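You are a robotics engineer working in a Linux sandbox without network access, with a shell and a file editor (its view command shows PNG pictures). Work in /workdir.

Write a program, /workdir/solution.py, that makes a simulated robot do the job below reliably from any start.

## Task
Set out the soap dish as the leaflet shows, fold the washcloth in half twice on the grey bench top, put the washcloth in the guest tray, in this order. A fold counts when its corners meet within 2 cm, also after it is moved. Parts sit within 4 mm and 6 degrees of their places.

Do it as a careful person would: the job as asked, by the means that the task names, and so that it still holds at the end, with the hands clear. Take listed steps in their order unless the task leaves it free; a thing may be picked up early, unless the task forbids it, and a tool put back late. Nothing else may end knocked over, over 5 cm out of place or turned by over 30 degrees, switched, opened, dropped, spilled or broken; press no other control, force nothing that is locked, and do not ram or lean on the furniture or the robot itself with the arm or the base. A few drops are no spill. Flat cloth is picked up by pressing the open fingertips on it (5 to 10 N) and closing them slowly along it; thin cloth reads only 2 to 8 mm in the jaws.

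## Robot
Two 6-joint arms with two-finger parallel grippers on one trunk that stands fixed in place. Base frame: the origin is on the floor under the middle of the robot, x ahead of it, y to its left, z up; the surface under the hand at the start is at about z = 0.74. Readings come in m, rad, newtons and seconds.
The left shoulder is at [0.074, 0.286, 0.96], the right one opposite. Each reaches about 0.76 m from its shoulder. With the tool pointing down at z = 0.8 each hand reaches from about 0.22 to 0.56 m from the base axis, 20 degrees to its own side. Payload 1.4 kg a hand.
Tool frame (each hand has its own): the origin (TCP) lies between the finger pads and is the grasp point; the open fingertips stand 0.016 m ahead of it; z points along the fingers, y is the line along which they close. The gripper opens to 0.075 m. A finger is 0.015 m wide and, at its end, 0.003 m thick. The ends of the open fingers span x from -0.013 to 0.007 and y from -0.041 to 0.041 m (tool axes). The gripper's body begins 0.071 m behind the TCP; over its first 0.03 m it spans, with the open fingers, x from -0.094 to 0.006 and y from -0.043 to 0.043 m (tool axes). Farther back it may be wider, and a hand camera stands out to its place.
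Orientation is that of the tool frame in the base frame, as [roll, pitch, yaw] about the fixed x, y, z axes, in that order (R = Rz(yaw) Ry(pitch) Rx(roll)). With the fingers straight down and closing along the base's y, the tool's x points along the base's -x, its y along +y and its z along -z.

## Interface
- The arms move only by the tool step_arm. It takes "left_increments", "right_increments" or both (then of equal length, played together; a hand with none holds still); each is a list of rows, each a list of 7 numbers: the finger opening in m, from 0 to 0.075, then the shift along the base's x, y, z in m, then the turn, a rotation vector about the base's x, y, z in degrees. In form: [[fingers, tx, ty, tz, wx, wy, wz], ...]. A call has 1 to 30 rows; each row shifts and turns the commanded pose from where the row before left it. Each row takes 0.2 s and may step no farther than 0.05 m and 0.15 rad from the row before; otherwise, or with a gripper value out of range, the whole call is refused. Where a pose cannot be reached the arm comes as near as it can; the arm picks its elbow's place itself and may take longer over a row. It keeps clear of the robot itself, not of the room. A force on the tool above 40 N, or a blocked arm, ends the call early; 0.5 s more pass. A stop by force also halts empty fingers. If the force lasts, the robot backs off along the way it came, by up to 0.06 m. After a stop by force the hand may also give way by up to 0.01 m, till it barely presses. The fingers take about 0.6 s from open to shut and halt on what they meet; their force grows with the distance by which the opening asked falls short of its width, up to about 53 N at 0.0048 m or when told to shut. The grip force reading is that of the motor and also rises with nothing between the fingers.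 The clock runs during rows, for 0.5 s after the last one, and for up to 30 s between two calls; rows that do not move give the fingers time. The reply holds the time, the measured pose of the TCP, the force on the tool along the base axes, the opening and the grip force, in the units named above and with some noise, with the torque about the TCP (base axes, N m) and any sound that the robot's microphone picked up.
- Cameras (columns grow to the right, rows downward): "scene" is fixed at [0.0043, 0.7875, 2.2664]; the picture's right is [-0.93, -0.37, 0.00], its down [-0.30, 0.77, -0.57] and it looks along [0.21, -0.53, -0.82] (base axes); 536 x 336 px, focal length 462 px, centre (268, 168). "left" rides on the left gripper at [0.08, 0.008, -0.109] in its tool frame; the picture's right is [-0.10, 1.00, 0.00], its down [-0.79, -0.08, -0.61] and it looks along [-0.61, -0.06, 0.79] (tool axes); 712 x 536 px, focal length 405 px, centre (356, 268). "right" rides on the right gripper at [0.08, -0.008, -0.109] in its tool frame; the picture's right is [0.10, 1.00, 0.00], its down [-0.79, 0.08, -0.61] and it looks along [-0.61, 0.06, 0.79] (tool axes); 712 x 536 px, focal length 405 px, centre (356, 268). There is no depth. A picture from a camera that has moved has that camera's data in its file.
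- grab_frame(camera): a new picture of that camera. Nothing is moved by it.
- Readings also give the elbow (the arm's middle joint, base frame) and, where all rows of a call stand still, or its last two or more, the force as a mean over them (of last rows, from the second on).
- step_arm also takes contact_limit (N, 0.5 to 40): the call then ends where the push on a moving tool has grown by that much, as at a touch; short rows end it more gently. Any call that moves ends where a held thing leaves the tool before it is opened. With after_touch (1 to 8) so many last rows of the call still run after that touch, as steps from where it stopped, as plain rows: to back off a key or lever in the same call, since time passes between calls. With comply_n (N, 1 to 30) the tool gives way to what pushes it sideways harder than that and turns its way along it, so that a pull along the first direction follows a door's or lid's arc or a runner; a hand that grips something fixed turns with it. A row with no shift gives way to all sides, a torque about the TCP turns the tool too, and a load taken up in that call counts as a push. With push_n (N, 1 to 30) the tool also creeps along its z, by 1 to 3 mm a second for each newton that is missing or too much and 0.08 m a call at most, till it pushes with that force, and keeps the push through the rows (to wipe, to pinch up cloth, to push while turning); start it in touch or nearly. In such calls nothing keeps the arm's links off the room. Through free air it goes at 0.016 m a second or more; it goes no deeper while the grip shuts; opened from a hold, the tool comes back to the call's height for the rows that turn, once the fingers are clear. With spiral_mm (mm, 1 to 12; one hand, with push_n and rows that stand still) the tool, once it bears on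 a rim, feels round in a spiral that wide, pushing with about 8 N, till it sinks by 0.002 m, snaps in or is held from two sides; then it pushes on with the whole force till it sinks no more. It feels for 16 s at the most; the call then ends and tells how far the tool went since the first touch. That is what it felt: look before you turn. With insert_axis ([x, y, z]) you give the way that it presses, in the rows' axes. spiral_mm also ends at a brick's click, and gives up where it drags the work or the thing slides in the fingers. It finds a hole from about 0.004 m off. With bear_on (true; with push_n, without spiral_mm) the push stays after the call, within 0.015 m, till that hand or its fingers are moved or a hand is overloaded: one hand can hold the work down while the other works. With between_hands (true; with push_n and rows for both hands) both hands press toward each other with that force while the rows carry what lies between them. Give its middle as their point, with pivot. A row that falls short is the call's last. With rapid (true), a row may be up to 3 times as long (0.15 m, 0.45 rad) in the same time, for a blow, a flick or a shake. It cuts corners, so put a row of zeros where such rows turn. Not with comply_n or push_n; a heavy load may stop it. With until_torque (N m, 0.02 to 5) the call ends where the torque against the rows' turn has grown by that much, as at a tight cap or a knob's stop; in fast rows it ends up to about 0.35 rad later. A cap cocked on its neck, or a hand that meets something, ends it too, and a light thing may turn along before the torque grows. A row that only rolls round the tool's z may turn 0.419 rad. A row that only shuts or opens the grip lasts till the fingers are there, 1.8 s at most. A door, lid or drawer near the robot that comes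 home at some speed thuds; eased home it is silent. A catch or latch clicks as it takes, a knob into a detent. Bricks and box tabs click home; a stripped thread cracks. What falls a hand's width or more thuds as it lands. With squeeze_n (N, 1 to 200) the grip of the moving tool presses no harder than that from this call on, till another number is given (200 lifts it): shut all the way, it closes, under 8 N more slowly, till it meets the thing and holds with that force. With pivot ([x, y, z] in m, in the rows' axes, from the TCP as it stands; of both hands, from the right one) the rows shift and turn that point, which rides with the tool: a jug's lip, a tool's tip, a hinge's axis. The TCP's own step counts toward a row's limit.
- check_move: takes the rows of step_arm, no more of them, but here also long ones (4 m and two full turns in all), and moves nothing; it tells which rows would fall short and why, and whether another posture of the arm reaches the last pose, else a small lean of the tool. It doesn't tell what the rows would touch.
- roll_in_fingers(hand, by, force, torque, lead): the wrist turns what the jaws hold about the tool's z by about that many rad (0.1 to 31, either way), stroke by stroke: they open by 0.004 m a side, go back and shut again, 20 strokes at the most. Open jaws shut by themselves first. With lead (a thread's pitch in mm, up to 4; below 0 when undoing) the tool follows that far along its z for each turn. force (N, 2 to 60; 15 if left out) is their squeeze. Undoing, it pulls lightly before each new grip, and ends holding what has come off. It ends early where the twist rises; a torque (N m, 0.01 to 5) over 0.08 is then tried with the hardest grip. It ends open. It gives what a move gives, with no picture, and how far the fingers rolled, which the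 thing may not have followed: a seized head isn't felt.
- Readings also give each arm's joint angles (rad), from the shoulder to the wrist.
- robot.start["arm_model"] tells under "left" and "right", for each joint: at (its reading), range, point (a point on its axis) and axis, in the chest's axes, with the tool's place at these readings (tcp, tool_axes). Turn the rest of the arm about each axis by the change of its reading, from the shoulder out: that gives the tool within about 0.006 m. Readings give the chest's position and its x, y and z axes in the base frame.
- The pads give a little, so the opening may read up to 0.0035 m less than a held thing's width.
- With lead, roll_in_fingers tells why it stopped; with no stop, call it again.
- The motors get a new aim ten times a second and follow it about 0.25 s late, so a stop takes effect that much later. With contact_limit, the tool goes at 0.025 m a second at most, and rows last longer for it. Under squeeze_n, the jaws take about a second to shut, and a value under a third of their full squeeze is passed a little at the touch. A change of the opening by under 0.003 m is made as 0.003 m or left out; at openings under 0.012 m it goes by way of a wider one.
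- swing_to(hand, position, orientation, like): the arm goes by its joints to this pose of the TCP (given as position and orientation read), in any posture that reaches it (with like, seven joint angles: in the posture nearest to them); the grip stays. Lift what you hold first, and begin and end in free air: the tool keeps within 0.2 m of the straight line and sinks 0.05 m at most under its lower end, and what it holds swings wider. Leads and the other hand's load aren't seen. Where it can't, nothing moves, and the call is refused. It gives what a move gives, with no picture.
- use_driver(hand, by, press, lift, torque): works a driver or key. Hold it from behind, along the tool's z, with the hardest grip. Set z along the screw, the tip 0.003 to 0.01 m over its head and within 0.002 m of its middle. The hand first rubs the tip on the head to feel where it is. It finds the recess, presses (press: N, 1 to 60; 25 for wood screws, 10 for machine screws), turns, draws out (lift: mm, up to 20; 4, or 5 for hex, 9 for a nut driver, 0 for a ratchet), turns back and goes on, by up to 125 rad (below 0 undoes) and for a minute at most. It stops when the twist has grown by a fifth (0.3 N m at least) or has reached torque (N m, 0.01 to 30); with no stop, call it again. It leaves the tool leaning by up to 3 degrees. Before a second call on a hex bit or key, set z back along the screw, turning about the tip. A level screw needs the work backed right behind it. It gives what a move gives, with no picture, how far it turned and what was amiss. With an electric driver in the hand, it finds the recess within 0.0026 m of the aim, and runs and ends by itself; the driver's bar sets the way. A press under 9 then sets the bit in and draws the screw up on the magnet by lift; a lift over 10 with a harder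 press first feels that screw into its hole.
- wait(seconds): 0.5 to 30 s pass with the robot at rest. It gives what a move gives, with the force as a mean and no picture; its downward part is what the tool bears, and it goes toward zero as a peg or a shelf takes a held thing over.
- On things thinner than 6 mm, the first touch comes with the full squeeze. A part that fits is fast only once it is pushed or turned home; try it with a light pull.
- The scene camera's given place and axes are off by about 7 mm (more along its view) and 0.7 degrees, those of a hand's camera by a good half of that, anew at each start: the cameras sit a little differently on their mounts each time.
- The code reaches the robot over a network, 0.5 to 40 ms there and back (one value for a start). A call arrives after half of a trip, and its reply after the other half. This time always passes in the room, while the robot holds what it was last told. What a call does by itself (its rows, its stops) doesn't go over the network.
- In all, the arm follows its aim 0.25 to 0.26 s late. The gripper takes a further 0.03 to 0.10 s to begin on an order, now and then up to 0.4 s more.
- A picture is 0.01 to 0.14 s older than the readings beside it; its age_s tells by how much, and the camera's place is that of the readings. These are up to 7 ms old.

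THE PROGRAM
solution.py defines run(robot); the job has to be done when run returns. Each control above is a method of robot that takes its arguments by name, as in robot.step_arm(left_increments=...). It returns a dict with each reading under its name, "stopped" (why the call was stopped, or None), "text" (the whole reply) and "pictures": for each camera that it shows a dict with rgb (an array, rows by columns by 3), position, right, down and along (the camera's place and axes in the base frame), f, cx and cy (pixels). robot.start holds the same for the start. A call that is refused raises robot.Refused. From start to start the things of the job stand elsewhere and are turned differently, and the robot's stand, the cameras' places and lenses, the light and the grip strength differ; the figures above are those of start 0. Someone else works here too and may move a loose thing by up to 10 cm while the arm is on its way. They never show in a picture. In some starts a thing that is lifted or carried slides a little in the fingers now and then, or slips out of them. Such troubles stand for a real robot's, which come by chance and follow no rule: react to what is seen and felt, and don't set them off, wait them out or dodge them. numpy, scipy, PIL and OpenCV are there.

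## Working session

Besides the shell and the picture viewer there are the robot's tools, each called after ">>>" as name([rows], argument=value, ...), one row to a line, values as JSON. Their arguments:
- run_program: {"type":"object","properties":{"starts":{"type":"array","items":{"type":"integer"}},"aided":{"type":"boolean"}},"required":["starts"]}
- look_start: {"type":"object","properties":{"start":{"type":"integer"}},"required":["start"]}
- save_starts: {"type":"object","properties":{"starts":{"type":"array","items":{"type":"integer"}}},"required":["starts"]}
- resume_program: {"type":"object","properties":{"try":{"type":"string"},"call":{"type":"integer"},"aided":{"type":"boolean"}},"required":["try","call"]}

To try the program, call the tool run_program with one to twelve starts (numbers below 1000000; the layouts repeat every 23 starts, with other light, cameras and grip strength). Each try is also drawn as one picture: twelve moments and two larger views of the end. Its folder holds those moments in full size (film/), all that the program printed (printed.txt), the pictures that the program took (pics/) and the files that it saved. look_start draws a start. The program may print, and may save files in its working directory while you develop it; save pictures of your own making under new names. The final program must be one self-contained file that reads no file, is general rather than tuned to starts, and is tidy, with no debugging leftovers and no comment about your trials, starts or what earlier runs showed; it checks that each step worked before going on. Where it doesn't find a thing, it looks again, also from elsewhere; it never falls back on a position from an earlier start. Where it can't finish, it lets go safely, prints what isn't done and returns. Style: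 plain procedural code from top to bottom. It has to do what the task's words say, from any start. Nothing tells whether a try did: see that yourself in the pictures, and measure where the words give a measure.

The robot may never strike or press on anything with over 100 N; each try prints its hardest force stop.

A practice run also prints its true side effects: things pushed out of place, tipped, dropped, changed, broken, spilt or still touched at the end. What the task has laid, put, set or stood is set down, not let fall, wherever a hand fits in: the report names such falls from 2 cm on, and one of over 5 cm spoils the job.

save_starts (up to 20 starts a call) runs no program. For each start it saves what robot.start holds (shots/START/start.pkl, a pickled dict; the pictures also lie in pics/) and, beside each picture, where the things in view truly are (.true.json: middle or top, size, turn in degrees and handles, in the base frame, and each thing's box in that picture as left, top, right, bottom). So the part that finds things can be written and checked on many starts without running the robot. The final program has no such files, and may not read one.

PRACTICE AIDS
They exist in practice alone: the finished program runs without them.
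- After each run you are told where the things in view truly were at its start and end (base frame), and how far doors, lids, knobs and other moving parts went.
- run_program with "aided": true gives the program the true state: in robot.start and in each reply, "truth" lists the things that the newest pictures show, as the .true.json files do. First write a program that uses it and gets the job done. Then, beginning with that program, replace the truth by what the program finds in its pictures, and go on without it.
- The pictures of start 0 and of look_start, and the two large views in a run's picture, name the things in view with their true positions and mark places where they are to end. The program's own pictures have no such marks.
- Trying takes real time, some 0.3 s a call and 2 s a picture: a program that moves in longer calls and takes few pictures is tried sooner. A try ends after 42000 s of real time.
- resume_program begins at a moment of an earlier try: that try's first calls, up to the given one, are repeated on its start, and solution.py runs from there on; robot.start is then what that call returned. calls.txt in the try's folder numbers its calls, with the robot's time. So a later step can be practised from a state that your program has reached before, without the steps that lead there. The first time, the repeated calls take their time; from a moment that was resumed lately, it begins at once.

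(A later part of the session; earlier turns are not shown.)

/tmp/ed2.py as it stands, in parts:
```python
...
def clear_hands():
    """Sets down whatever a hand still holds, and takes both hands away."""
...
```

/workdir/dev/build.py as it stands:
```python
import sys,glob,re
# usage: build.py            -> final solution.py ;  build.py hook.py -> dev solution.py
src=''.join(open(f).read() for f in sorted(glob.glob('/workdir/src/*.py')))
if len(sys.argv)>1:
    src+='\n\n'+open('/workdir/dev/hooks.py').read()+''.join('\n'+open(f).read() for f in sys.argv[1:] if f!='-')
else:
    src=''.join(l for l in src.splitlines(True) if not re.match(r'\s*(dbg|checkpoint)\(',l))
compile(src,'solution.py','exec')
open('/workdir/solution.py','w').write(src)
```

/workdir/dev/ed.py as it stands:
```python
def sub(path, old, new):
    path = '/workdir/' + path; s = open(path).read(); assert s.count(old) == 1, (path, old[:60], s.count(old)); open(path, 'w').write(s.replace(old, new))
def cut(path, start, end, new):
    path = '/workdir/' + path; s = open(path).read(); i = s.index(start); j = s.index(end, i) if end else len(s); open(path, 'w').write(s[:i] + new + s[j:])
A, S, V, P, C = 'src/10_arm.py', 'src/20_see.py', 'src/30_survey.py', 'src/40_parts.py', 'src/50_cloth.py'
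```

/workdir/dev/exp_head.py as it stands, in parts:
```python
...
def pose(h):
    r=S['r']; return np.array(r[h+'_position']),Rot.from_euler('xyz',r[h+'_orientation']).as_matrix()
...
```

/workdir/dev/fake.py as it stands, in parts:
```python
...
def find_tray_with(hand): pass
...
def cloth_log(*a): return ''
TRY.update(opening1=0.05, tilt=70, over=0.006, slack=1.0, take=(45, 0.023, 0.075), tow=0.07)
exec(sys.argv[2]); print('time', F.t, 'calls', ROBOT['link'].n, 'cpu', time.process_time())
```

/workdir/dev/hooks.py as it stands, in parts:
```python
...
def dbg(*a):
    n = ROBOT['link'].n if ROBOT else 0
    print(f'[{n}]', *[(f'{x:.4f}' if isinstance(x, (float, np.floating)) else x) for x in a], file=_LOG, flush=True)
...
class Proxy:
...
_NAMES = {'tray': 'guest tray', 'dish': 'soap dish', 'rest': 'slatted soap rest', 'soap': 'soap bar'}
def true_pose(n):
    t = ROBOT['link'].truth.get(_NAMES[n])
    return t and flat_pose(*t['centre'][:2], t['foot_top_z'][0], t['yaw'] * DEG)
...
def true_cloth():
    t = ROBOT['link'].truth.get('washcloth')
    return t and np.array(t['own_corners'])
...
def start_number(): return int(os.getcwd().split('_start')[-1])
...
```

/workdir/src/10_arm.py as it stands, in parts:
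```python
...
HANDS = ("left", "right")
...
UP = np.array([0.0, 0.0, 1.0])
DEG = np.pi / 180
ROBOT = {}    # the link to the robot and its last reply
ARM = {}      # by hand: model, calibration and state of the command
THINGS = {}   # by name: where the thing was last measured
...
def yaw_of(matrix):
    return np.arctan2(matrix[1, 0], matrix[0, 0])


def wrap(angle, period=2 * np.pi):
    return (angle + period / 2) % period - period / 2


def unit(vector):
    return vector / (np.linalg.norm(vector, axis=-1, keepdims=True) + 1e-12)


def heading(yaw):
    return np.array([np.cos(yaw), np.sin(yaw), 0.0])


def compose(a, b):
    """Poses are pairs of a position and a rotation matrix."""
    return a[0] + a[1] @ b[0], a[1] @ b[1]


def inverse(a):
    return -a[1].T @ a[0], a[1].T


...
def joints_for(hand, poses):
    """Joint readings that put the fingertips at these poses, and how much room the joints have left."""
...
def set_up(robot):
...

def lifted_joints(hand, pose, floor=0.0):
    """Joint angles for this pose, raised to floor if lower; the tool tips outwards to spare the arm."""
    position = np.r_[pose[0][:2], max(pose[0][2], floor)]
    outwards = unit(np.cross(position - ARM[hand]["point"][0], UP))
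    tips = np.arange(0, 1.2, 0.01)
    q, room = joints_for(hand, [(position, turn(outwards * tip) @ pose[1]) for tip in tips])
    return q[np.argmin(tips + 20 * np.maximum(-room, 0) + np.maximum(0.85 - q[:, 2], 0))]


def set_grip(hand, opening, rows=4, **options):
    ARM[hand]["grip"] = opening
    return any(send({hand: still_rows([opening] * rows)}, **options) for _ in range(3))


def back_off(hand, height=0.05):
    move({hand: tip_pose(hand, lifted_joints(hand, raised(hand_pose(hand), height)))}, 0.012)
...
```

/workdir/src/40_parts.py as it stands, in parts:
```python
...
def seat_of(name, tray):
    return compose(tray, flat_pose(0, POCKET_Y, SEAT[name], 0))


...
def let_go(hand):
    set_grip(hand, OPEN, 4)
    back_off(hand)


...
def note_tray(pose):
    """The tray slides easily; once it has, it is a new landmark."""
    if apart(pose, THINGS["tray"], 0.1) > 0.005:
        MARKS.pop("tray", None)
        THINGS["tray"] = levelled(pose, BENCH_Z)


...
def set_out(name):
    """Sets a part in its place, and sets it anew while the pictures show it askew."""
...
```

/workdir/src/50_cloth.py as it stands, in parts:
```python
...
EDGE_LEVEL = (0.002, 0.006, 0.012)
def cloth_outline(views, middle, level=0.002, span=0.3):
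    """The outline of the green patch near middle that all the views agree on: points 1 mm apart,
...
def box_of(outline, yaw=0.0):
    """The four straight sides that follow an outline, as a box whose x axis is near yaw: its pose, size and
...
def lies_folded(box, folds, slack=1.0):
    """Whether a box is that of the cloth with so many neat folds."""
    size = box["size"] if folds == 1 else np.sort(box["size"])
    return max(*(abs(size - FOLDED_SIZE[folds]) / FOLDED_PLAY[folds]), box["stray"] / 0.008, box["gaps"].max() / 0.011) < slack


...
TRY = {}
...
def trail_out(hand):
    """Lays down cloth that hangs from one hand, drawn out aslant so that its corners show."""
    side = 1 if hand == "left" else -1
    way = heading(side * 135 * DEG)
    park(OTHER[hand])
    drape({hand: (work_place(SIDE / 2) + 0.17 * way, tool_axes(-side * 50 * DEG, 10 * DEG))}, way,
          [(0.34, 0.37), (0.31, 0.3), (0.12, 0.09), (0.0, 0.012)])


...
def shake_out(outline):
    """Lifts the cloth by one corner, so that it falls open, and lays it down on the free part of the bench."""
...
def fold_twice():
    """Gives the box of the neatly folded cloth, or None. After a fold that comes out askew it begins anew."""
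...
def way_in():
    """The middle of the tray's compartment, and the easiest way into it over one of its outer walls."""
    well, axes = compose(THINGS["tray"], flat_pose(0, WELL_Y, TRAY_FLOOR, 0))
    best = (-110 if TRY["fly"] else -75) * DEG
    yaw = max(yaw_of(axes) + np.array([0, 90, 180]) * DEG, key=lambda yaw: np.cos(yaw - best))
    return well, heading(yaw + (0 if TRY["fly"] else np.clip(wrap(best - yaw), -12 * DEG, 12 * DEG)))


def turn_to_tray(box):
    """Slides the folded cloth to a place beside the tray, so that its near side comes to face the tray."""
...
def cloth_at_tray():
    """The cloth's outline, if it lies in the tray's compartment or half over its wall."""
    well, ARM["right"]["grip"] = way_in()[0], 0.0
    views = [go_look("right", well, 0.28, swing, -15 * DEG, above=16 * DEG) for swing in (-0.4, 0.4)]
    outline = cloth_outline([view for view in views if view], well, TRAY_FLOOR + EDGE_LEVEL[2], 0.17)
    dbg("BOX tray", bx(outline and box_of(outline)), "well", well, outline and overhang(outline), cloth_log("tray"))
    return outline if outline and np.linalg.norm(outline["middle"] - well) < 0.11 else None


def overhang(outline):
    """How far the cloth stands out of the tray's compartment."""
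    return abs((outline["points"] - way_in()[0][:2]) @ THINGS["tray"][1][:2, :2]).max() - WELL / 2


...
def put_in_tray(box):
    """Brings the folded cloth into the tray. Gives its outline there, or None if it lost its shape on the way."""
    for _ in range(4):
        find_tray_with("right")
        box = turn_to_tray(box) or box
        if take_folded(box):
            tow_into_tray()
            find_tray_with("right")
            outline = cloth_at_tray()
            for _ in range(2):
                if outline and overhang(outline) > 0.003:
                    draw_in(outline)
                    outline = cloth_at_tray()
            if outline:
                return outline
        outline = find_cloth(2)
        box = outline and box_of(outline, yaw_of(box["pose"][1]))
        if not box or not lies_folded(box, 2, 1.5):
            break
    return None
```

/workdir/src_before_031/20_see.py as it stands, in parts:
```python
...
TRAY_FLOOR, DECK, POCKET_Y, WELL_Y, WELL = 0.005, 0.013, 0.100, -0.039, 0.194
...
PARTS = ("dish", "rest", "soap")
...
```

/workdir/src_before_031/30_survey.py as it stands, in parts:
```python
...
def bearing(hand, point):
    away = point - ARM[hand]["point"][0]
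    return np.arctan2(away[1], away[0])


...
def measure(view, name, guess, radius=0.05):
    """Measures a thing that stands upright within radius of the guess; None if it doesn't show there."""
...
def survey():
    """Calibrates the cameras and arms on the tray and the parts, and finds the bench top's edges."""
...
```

View /workdir/view/m.png

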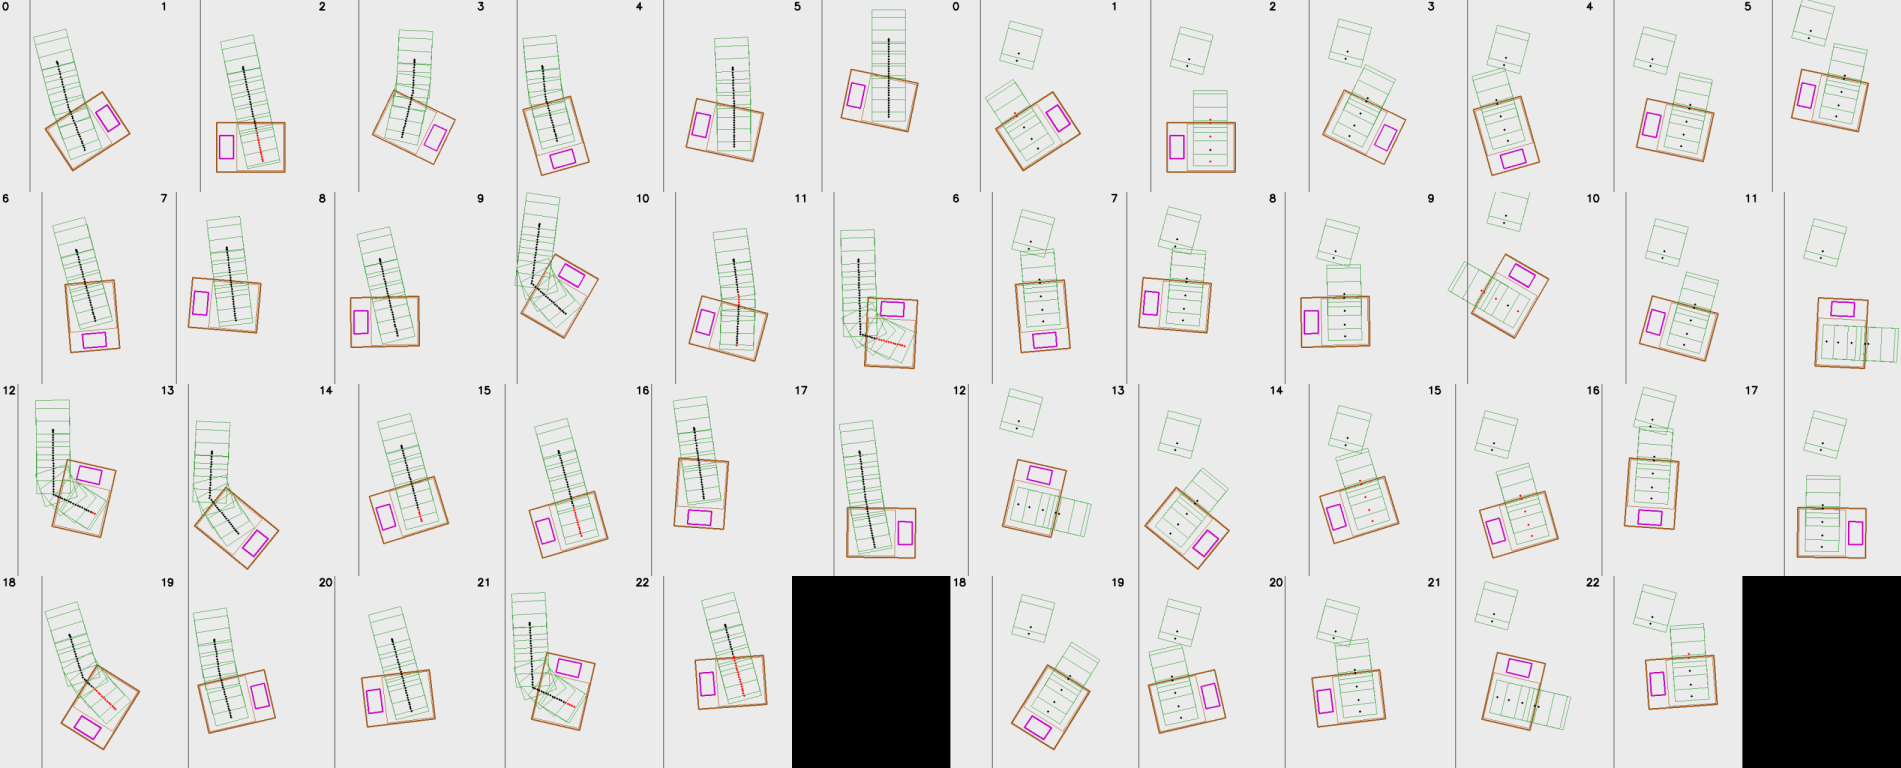

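```bash
cd /workdir; cat > /tmp/ed4.py <<'E'
exec(open('/workdir/dev/ed.py').read())
sub(C,'(-110 if TRY','(-125 if TRY')
sub(C,'''    outline = cloth_outline([view for view in views if view], well, TRAY_FLOOR + EDGE_LEVEL[2], 0.17)
''','''    found = measure(views[0], "tray", THINGS["tray"], 0.12)
    note_tray(found["pose"] if found else THINGS["tray"])
    well = way_in()[0]
    outline = cloth_outline([view for view in views if view], well, TRAY_FLOOR + EDGE_LEVEL[2], 0.17)
''')
sub(C,'''            find_tray_with("right")
            outline = cloth_at_tray()''','''            outline = cloth_at_tray()''')
sub(C,'''        find_tray_with("right")
        box = turn_to_tray(box) or box
''','''        box = turn_to_tray(box) or box
        find_tray_with("right")
''')
E
python3 /tmp/ed4.py; cat > dev/e12.py <<'E'
import random
_WALL = time.time(); CAP = 120 * 60
class TimeUp(Exception): pass
_getattr = Proxy.__getattr__
def _capped(s, name):
    if time.time() - _WALL > CAP: raise TimeUp()
    return _getattr(s, name)
Proxy.__getattr__ = _capped
CYCLE = [0]; LINE = []
_checkpoint = checkpoint
def checkpoint(name):
    _checkpoint(f'{name}{CYCLE[0] or ""}'); dbg('WALL', round((time.time() - _WALL) / 60), 'sim', ROBOT['reply']['time_s'])
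    c = true_cloth()
    if c is None: return
    d = lambda i, j: np.linalg.norm((c[i] - c[j])[:2]) * 1000
    if name == 'flat': LINE.append(f"F{min(d(i, i - 1) for i in range(4)):.0f}")
    if name == 'half': LINE.append(f"H{min(max(d(0, 3), d(1, 2)), max(d(0, 1), d(2, 3))):.0f}")
    if name in ('quarter', 'stowed'): LINE.append(f"{name[0].upper()}{max(d(i, j) for i in range(4) for j in range(i)):.0f}")
_spread = spread
def spread(*a): LINE.append('s'); return _spread(*a)
def parts_report():
    t = true_pose('tray'); out = ''
    for n in PARTS:
        p = ROBOT['link'].truth.get(_NAMES[n])
        if p and t:
            o = compose(inverse(seat_of(n, t)), true_pose(n)); out += f"{n[0]}{(o[0]*1000).round().astype(int).tolist()}{round(wrap(yaw_of(o[1]), np.pi) / DEG)}/{p['tilt']} ".replace(', ', ',')
    return out
def variant(start, cycle):
    r = random.Random(start * 10 + cycle); k = STARTS.index(start) + cycle
    tow = start % 23 in (0, 1, 2, 3, 6, 7, 8, 14, 15, 16, 17, 19, 20) and k % 2
    return dict(opening1=r.choice((0.045, 0.06)), tilt=(55, 70, 70)[k % 3], over=r.choice((0.003, 0.008)), slack=1.25, tow=0.07,
                take=r.choice(((45, 0.016, 0.06), (45, 0.023, 0.075), (60, 0.023, 0.075))), fly=0 if tow else r.choice((30, 60)), end=r.choice((20, 40)))
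STARTS = [23, 24, 25, 27, 29, 30, 31, 34, 35, 38, 40, 45]
def cycles():
    while True:
        TRY.update(variant(start_number(), CYCLE[0])); dbg('VARIANT', TRY); LINE.append('|')
        box = fold_twice()
        if not box: return LINE.append('gave up')
        outline = put_in_tray(box); checkpoint('stowed')
        LINE.append(str(outline and (round(overhang(outline) * 1000), bool(lies_folded(box_of(outline), 2, 1.3)))))
        CYCLE[0] += 1
        if time.time() - _WALL > CAP - 15 * 60: return
        if outline: shake_out(outline)
def run(robot):
    set_up(Proxy(robot))
    try:
        assert survey()
        checkpoint('survey')
        for name in PARTS:
            try: LINE.append(f'{name} {set_out(name)} {ROBOT["link"].n}')
            except TimeUp: raise
            except Exception:
                dbg(traceback.format_exc()); LINE.append(name + ' EXC')
                for h in HANDS: let_go(h)
            checkpoint(name)
        LINE.append(parts_report()); checkpoint('parts')
        cycles(); clear_hands()
    except TimeUp: LINE.append('time up')
    except Exception: dbg(traceback.format_exc()); LINE.append('EXC')
    dbg('SUMMARY', *LINE); print(*LINE)
E
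sed -i 's/^TRY.update(opening1=0.05, tilt=70/TRY.update(fly=60, end=30, opening1=0.05, tilt=70/' dev/fake.py
python3 dev/build.py dev/e12.py; python3 dev/fake.py 018_start9 "
def bench_edge(*a): return BENCH['left']
def start_number(): return 23
CYCLE[0]=0
OFF=0.04
_v=variant
def variant(s,c):
    if c>2: raise TimeUp()
    return _v(s,c)
try: cycles()
except TimeUp: pass
clear_hands(); print(LINE)"; cut -c1-200 /tmp/fake_start0/dbg.txt | grep -v "over \|pressed\|closed\|box near\|stretch\|hanging\|draped" | sed -n '18,75p'
```

```text
['|', 's', '(-27, False)', '|', '(-23, False)', '|', '(-27, False)']
time 992.3000000000017 calls 868 cpu 19.278442013
[450]   GLIDE right (0.4860 0.0365 0.9400 | -90.0) short 1 tip 16
[451]   GLIDE left (0.4860 0.2845 1.0300 | 90.0) short 1 tip 10
[451]   GLIDE right (0.4860 0.0365 1.0300 | -90.0) short 2 tip 26
[452]   GLIDE left (0.2660 0.2845 1.0300 | 90.0) short 5 tip 6
[452]   GLIDE right (0.2660 0.0365 1.0300 | -90.0) short 4 tip 0
[454]   GLIDE right (0.5660 0.0365 0.7520 | -90.0) short 2 tip 19
[456]   GLIDE right (0.5484 0.0033 0.8132 | -83.6) short 4 tip 0
[467] BOX 0 (0.4414 0.1605 0.7400 | 0.0) size [276. 276.] stray 1 gaps [1. 1. 2. 1.] corners [[304, 23], [579, 23], [580, 299], [303, 298]] 1.0289 
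[467] CHECKPOINT flat
[473] fold 1 at ['(0.4457 0.2782 0.7400 | 89.9)', '(0.4431 0.0428 0.7400 | -90.0)']
[479] pinched  
[480]   GLIDE right (0.4431 0.0428 0.8815 | -90.0) short 1 tip 7
[496] BOX 1 (0.3898 0.1604 0.7400 | 0.4) size [137. 274.] stray 1 gaps [1. 1. 2. 1.] corners [[321, 24], [458, 24], [459, 300], [321, 295]] 0.5084 
[496] CHECKPOINT half
[500] overhang -0.1020 0.4000
[504] slide room 0.2540
[509] overhang 0.0259 0.4000
[513] end gripped  
[516] end down  
[518]   GLIDE left (0.4000 0.1082 0.8180 | 172.4) short 0 tip 9
[527] BOX 2 (0.3758 0.2192 0.7400 | 1.2) size [137. 130.] stray 4 gaps [1. 0. 3. 1.] corners [[308, 154], [443, 154], [445, 291], [308, 278]] 0.2404 
[527] CHECKPOINT quarter
[535] slide room 0.8969
[537] turned 
[545] carry at (0.4271 0.1099 0.7725 | 165.0) 
[550] pinched  
[554] at wall  
[556]   GLIDE right (0.3936 -0.1933 0.7630 | 59.5) short 95 tip 25
[557] in r: along -25.3 across 42.8 z -81.2 tilt 14.47 yaw 16.5 w 4.0 |   
[558]   STAND right [ 0.1787 -0.0824  0.7513]
[559]   GLIDE right (0.2961 -0.1951 0.7418 | 74.7) short 20 tip 27
[566] fits tray right [(0.05, 320)]
[566] BOX tray (0.4758 -0.2439 0.7400 | -30.7) size [133. 131.] stray 1 gaps [1. 1. 2. 2.] corners [[385, -267], [499, -334], [567, -222], [452, -153]] well [ 0.4453 -0.2237  0.745 ] 0.0071 
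[570] slide room 0.8918
[578] fits tray right [(0.0, 320)]
[578] BOX tray (0.4472 -0.2250 0.7400 | -30.4) size [133. 131.] stray 1 gaps [3. 1. 4. 1.] corners [[357, -248], [470, -315], [540, -201], [422, -136]] well [ 0.4453 -0.2237  0.745 ] -0.0273 
[578] CHECKPOINT stowed
[581] corner right 0.3775 {'place': array([ 0.4747, -0.3192,  0.74  ]), 'inwards': np.float64(1.8138725222709842), 'cost': np.float64(0.025602859774222282)} ('(0.4694 -0.2979 0.7400 | -76.1)', np.floa
[586]   pinch_corner right 0.7854 (0.4691 -0.2977 0.7650 | -76.1)
[587]   GLIDE right (0.4691 -0.2977 1.0850 | -76.1) short 0 tip 19
[589]   GLIDE right (0.5612 0.2807 1.1100 | -130.0) short 396 tip 11
[593] VARIANT {'fly': 0, 'end': 40, 'opening1': 0.045, 'tilt': 70, 'over': 0.003, 'slack': 1.25, 'take': (45, 0.023, 0.075), 'tow': 0.07}
[602] BOX 0 (0.4096 0.1287 0.7400 | -0.0) size [276. 276.] stray 1 gaps [2. 1. 2. 1.] corners [[272, -9], [547, -9], [548, 267], [271, 266]] 1.0286 
[602] CHECKPOINT flat
[608] fold 1 at ['(0.4142 0.2464 0.7400 | 89.8)', '(0.4112 0.0109 0.7400 | -90.2)']
[614] pinched  
[631] BOX 1 (0.3898 0.1604 0.7400 | 0.4) size [137. 274.] stray 1 gaps [1. 1. 2. 1.] corners [[321, 24], [458, 24], [459, 300], [321, 295]] 0.5084 
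[631] CHECKPOINT half
[635] overhang -0.1020 0.4000
[639] slide room 0.2540
[644] overhang 0.0259 0.4000
[654] end gripped  
[657] end down  
[659]   GLIDE left (0.3999 0.1132 0.8180 | 172.4) short 0 tip 9
[668] BOX 2 (0.3758 0.2193 0.7400 | 1.3) size [137. 131.] stray 4 gaps [1. 0. 3. 1.] corners [[308, 154], [443, 154], [445, 291], [308, 278]] 0.2407 
[668] CHECKPOINT quarter
[676] slide room 0.9039
[678] turned 
```

```bash
cd /workdir; cat > /tmp/ed5.py <<'E'
exec(open('/workdir/dev/ed.py').read())
cut(A,'def lifted_joints(','def set_grip(','''def lifted_joints(hand, pose, floor=0.0):
    """Joint angles for this pose, raised to floor if lower. The tool tips outwards to spare the arm,
    and stays short of a place that is too far even so."""
    position = np.r_[pose[0][:2], max(pose[0][2], floor)]
    away, tips = unit((position - ARM[hand]["point"][0]) * [1, 1, 0]), np.arange(0, 1.2, 0.01)
    axes = Rotation.from_rotvec(np.outer(tips, np.cross(away, UP))).as_matrix() @ pose[1]
    for short in np.arange(0, 0.3, 0.01):
        q, room = joints_for(hand, [(position - short * away, tool) for tool in axes])
        stretched = q[:, 2] <= ARM[hand]["range"][2, 0]
        if not stretched.all():
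            break
    return q[np.argmin(tips + 20 * np.maximum(-room, 0) + np.maximum(0.85 - q[:, 2], 0) + 100 * stretched)]


''')
sub(C,'''best = (-125 if TRY["fly"] else -75) * DEG''','''best = bearing("right", well) - 115 * DEG if TRY["fly"] else -75 * DEG''')
sub(C,'heading(side * 135 * DEG)','heading(side * 140 * DEG)')
E
python3 /tmp/ed5.py; python3 dev/build.py dev/e12.py; cd dev; python3 t_tow.py 60 | cut -d' ' -f1,9- | tr '\n' ';'; cd ..; for s in 9 11 7; do python3 dev/fake.py 018_start$s "
def bench_edge(*a): return BENCH['left']
def start_number(): return 23
CYCLE[0]=0
_v=variant
def variant(s,c):
    if c>1: raise TimeUp()
    return _v(s,c)|{'fly':60}
try: cycles()
except TimeUp: pass
clear_hands(); print(LINE)"; grep "STAND\|short [0-9][0-9]" /tmp/fake_start0/dbg.txt; done
```

```text
0 [0.94] tip max 31.0 end 11.0 short 0.0 stand 0.0;1 [0.89] tip max 25.0 end 18.0 short 0.0 stand 0.0;2 [0.93] tip max 0.0 end 0.0 short 0.0 stand 0.0;3 [0.9] tip max 4.0 end 0.0 short 0.0 stand 0.0;4 room [0.91] tip max 2.0 end 2.0 short 0.0 stand 0.0;5 room [0.98] tip max 0.0 end 0.0 short 0.0 stand 0.0;6 room [0.93] tip max 1.0 end 1.0 short 0.0 stand 0.0;7 take room [0.98] tip max 0.0 end 0.0 short 0.0 stand 0.0;8 room [0.91] tip max 0.0 end 0.0 short 0.0 stand 0.0;9 [0.91] tip max 37.0 end 17.0 short 0.0 stand 0.0;10 [0.89] tip max 6.0 end 6.0 short 0.0 stand 0.0;11 [0.89] tip max 0.0 end 0.0 short 0.0 stand 0.0;12 [1.02] tip max 0.0 end 0.0 short 0.0 stand 0.0;13 room [0.91] tip max 0.0 end 0.0 short 0.0 stand 0.0;14 [0.91] tip max 28.0 end 20.0 short 0.0 stand 0.0;15 room [0.91] tip max 34.0 end 25.0 short 0.0 stand 0.0;16 [1.01] tip max 0.0 end 0.0 short 0.0 stand 0.0;17 [0.89] tip max 1.0 end 0.0 short 0.0 stand 0.0;18 [0.93] tip max 0.0 end 0.0 short 0.0 stand 0.0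;19 [0.93] tip max 0.0 end 0.0 short 0.0 stand 0.0;20 [0.93] tip max 3.0 end 3.0 short 0.0 stand 0.0;21 [1.02] tip max 0.0 end 0.0 short 0.0 stand 0.0;22 [1.01] tip max 17.0 end 14.0 short 0.0 stand 0.0;['|', 's', '(-29, False)', '|', '(-29, False)']
time 648.6000000000003 calls 710 cpu 9.016027565
[705]   STAND right [ 0.1852 -0.3491  0.8612]
[706]   STAND right [ 0.1852 -0.3491  0.8612]
['|', 's', '(-24, False)', '|', '(-24, False)']
time 636.1999999999999 calls 546 cpu 8.945503506
['|', 's', '(-28, False)', '|', '(-28, False)']
time 640.7999999999998 calls 836 cpu 8.842596417
[582]   GLIDE left (0.2350 0.1818 1.0300 | 90.0) short 12 tip 2
[582]   GLIDE right (0.2350 -0.0542 1.0300 | -90.0) short 11 tip 0
[831]   STAND right [ 0.178  -0.3383  0.8641]
[832]   STAND right [ 0.178  -0.3383  0.8641]
```

```bash
cd /workdir; ls; cat dev/e12.py; wc -l src/*.py solution.py
```

```text
dev
pics
runs
shots
solution.py
src
src_before_031
start0
view
import random
_WALL = time.time(); CAP = 120 * 60
class TimeUp(Exception): pass
_getattr = Proxy.__getattr__
def _capped(s, name):
    if time.time() - _WALL > CAP: raise TimeUp()
    return _getattr(s, name)
Proxy.__getattr__ = _capped
CYCLE = [0]; LINE = []
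_checkpoint = checkpoint
def checkpoint(name):
    _checkpoint(f'{name}{CYCLE[0] or ""}'); dbg('WALL', round((time.time() - _WALL) / 60), 'sim', ROBOT['reply']['time_s'])
    c = true_cloth()
    if c is None: return
    d = lambda i, j: np.linalg.norm((c[i] - c[j])[:2]) * 1000
    if name == 'flat': LINE.append(f"F{min(d(i, i - 1) for i in range(4)):.0f}")
    if name == 'half': LINE.append(f"H{min(max(d(0, 3), d(1, 2)), max(d(0, 1), d(2, 3))):.0f}")
    if name in ('quarter', 'stowed'): LINE.append(f"{name[0].upper()}{max(d(i, j) for i in range(4) for j in range(i)):.0f}")
_spread = spread
def spread(*a): LINE.append('s'); return _spread(*a)
def parts_report():
    t = true_pose('tray'); out = ''
    for n in PARTS:
        p = ROBOT['link'].truth.get(_NAMES[n])
        if p and t:
            o = compose(inverse(seat_of(n, t)), true_pose(n)); out += f"{n[0]}{(o[0]*1000).round().astype(int).tolist()}{round(wrap(yaw_of(o[1]), np.pi) / DEG)}/{p['tilt']} ".replace(', ', ',')
    return out
def variant(start, cycle):
    r = random.Random(start * 10 + cycle); k = STARTS.index(start) + cycle
    tow = start % 23 in (0, 1, 2, 3, 6, 7, 8, 14, 15, 16, 17, 19, 20) and k % 2
    return dict(opening1=r.choice((0.045, 0.06)), tilt=(55, 70, 70)[k % 3], over=r.choice((0.003, 0.008)), slack=1.25, tow=0.07,
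                take=r.choice(((45, 0.016, 0.06), (45, 0.023, 0.075), (60, 0.023, 0.075))), fly=0 if tow else r.choice((30, 60)), end=r.choice((20, 40)))
STARTS = [23, 24, 25, 27, 29, 30, 31, 34, 35, 38, 40, 45]
def cycles():
    while True:
        TRY.update(variant(start_number(), CYCLE[0])); dbg('VARIANT', TRY); LINE.append('|')
        box = fold_twice()
        if not box: return LINE.append('gave up')
        outline = put_in_tray(box); checkpoint('stowed')
        LINE.append(str(outline and (round(overhang(outline) * 1000), bool(lies_folded(box_of(outline), 2, 1.3)))))
        CYCLE[0] += 1
        if time.time() - _WALL > CAP - 15 * 60: return
        if outline: shake_out(outline)
def run(robot):
    set_up(Proxy(robot))
    try:
        assert survey()
        checkpoint('survey')
        for name in PARTS:
            try: LINE.append(f'{name} {set_out(name)} {ROBOT["link"].n}')
            except TimeUp: raise
            except Exception:
                dbg(traceback.format_exc()); LINE.append(name + ' EXC')
                for h in HANDS: let_go(h)
            checkpoint(name)
        LINE.append(parts_report()); checkpoint('parts')
        cycles(); clear_hands()
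    except TimeUp: LINE.append('time up')
    except Exception: dbg(traceback.format_exc()); LINE.append('EXC')
    dbg('SUMMARY', *LINE); print(*LINE)
   416 src/10_arm.py
   469 src/20_see.py
   181 src/30_survey.py
   491 src/40_parts.py
   644 src/50_cloth.py
    52 src/60_job.py
  2407 solution.py
  4660 total
```

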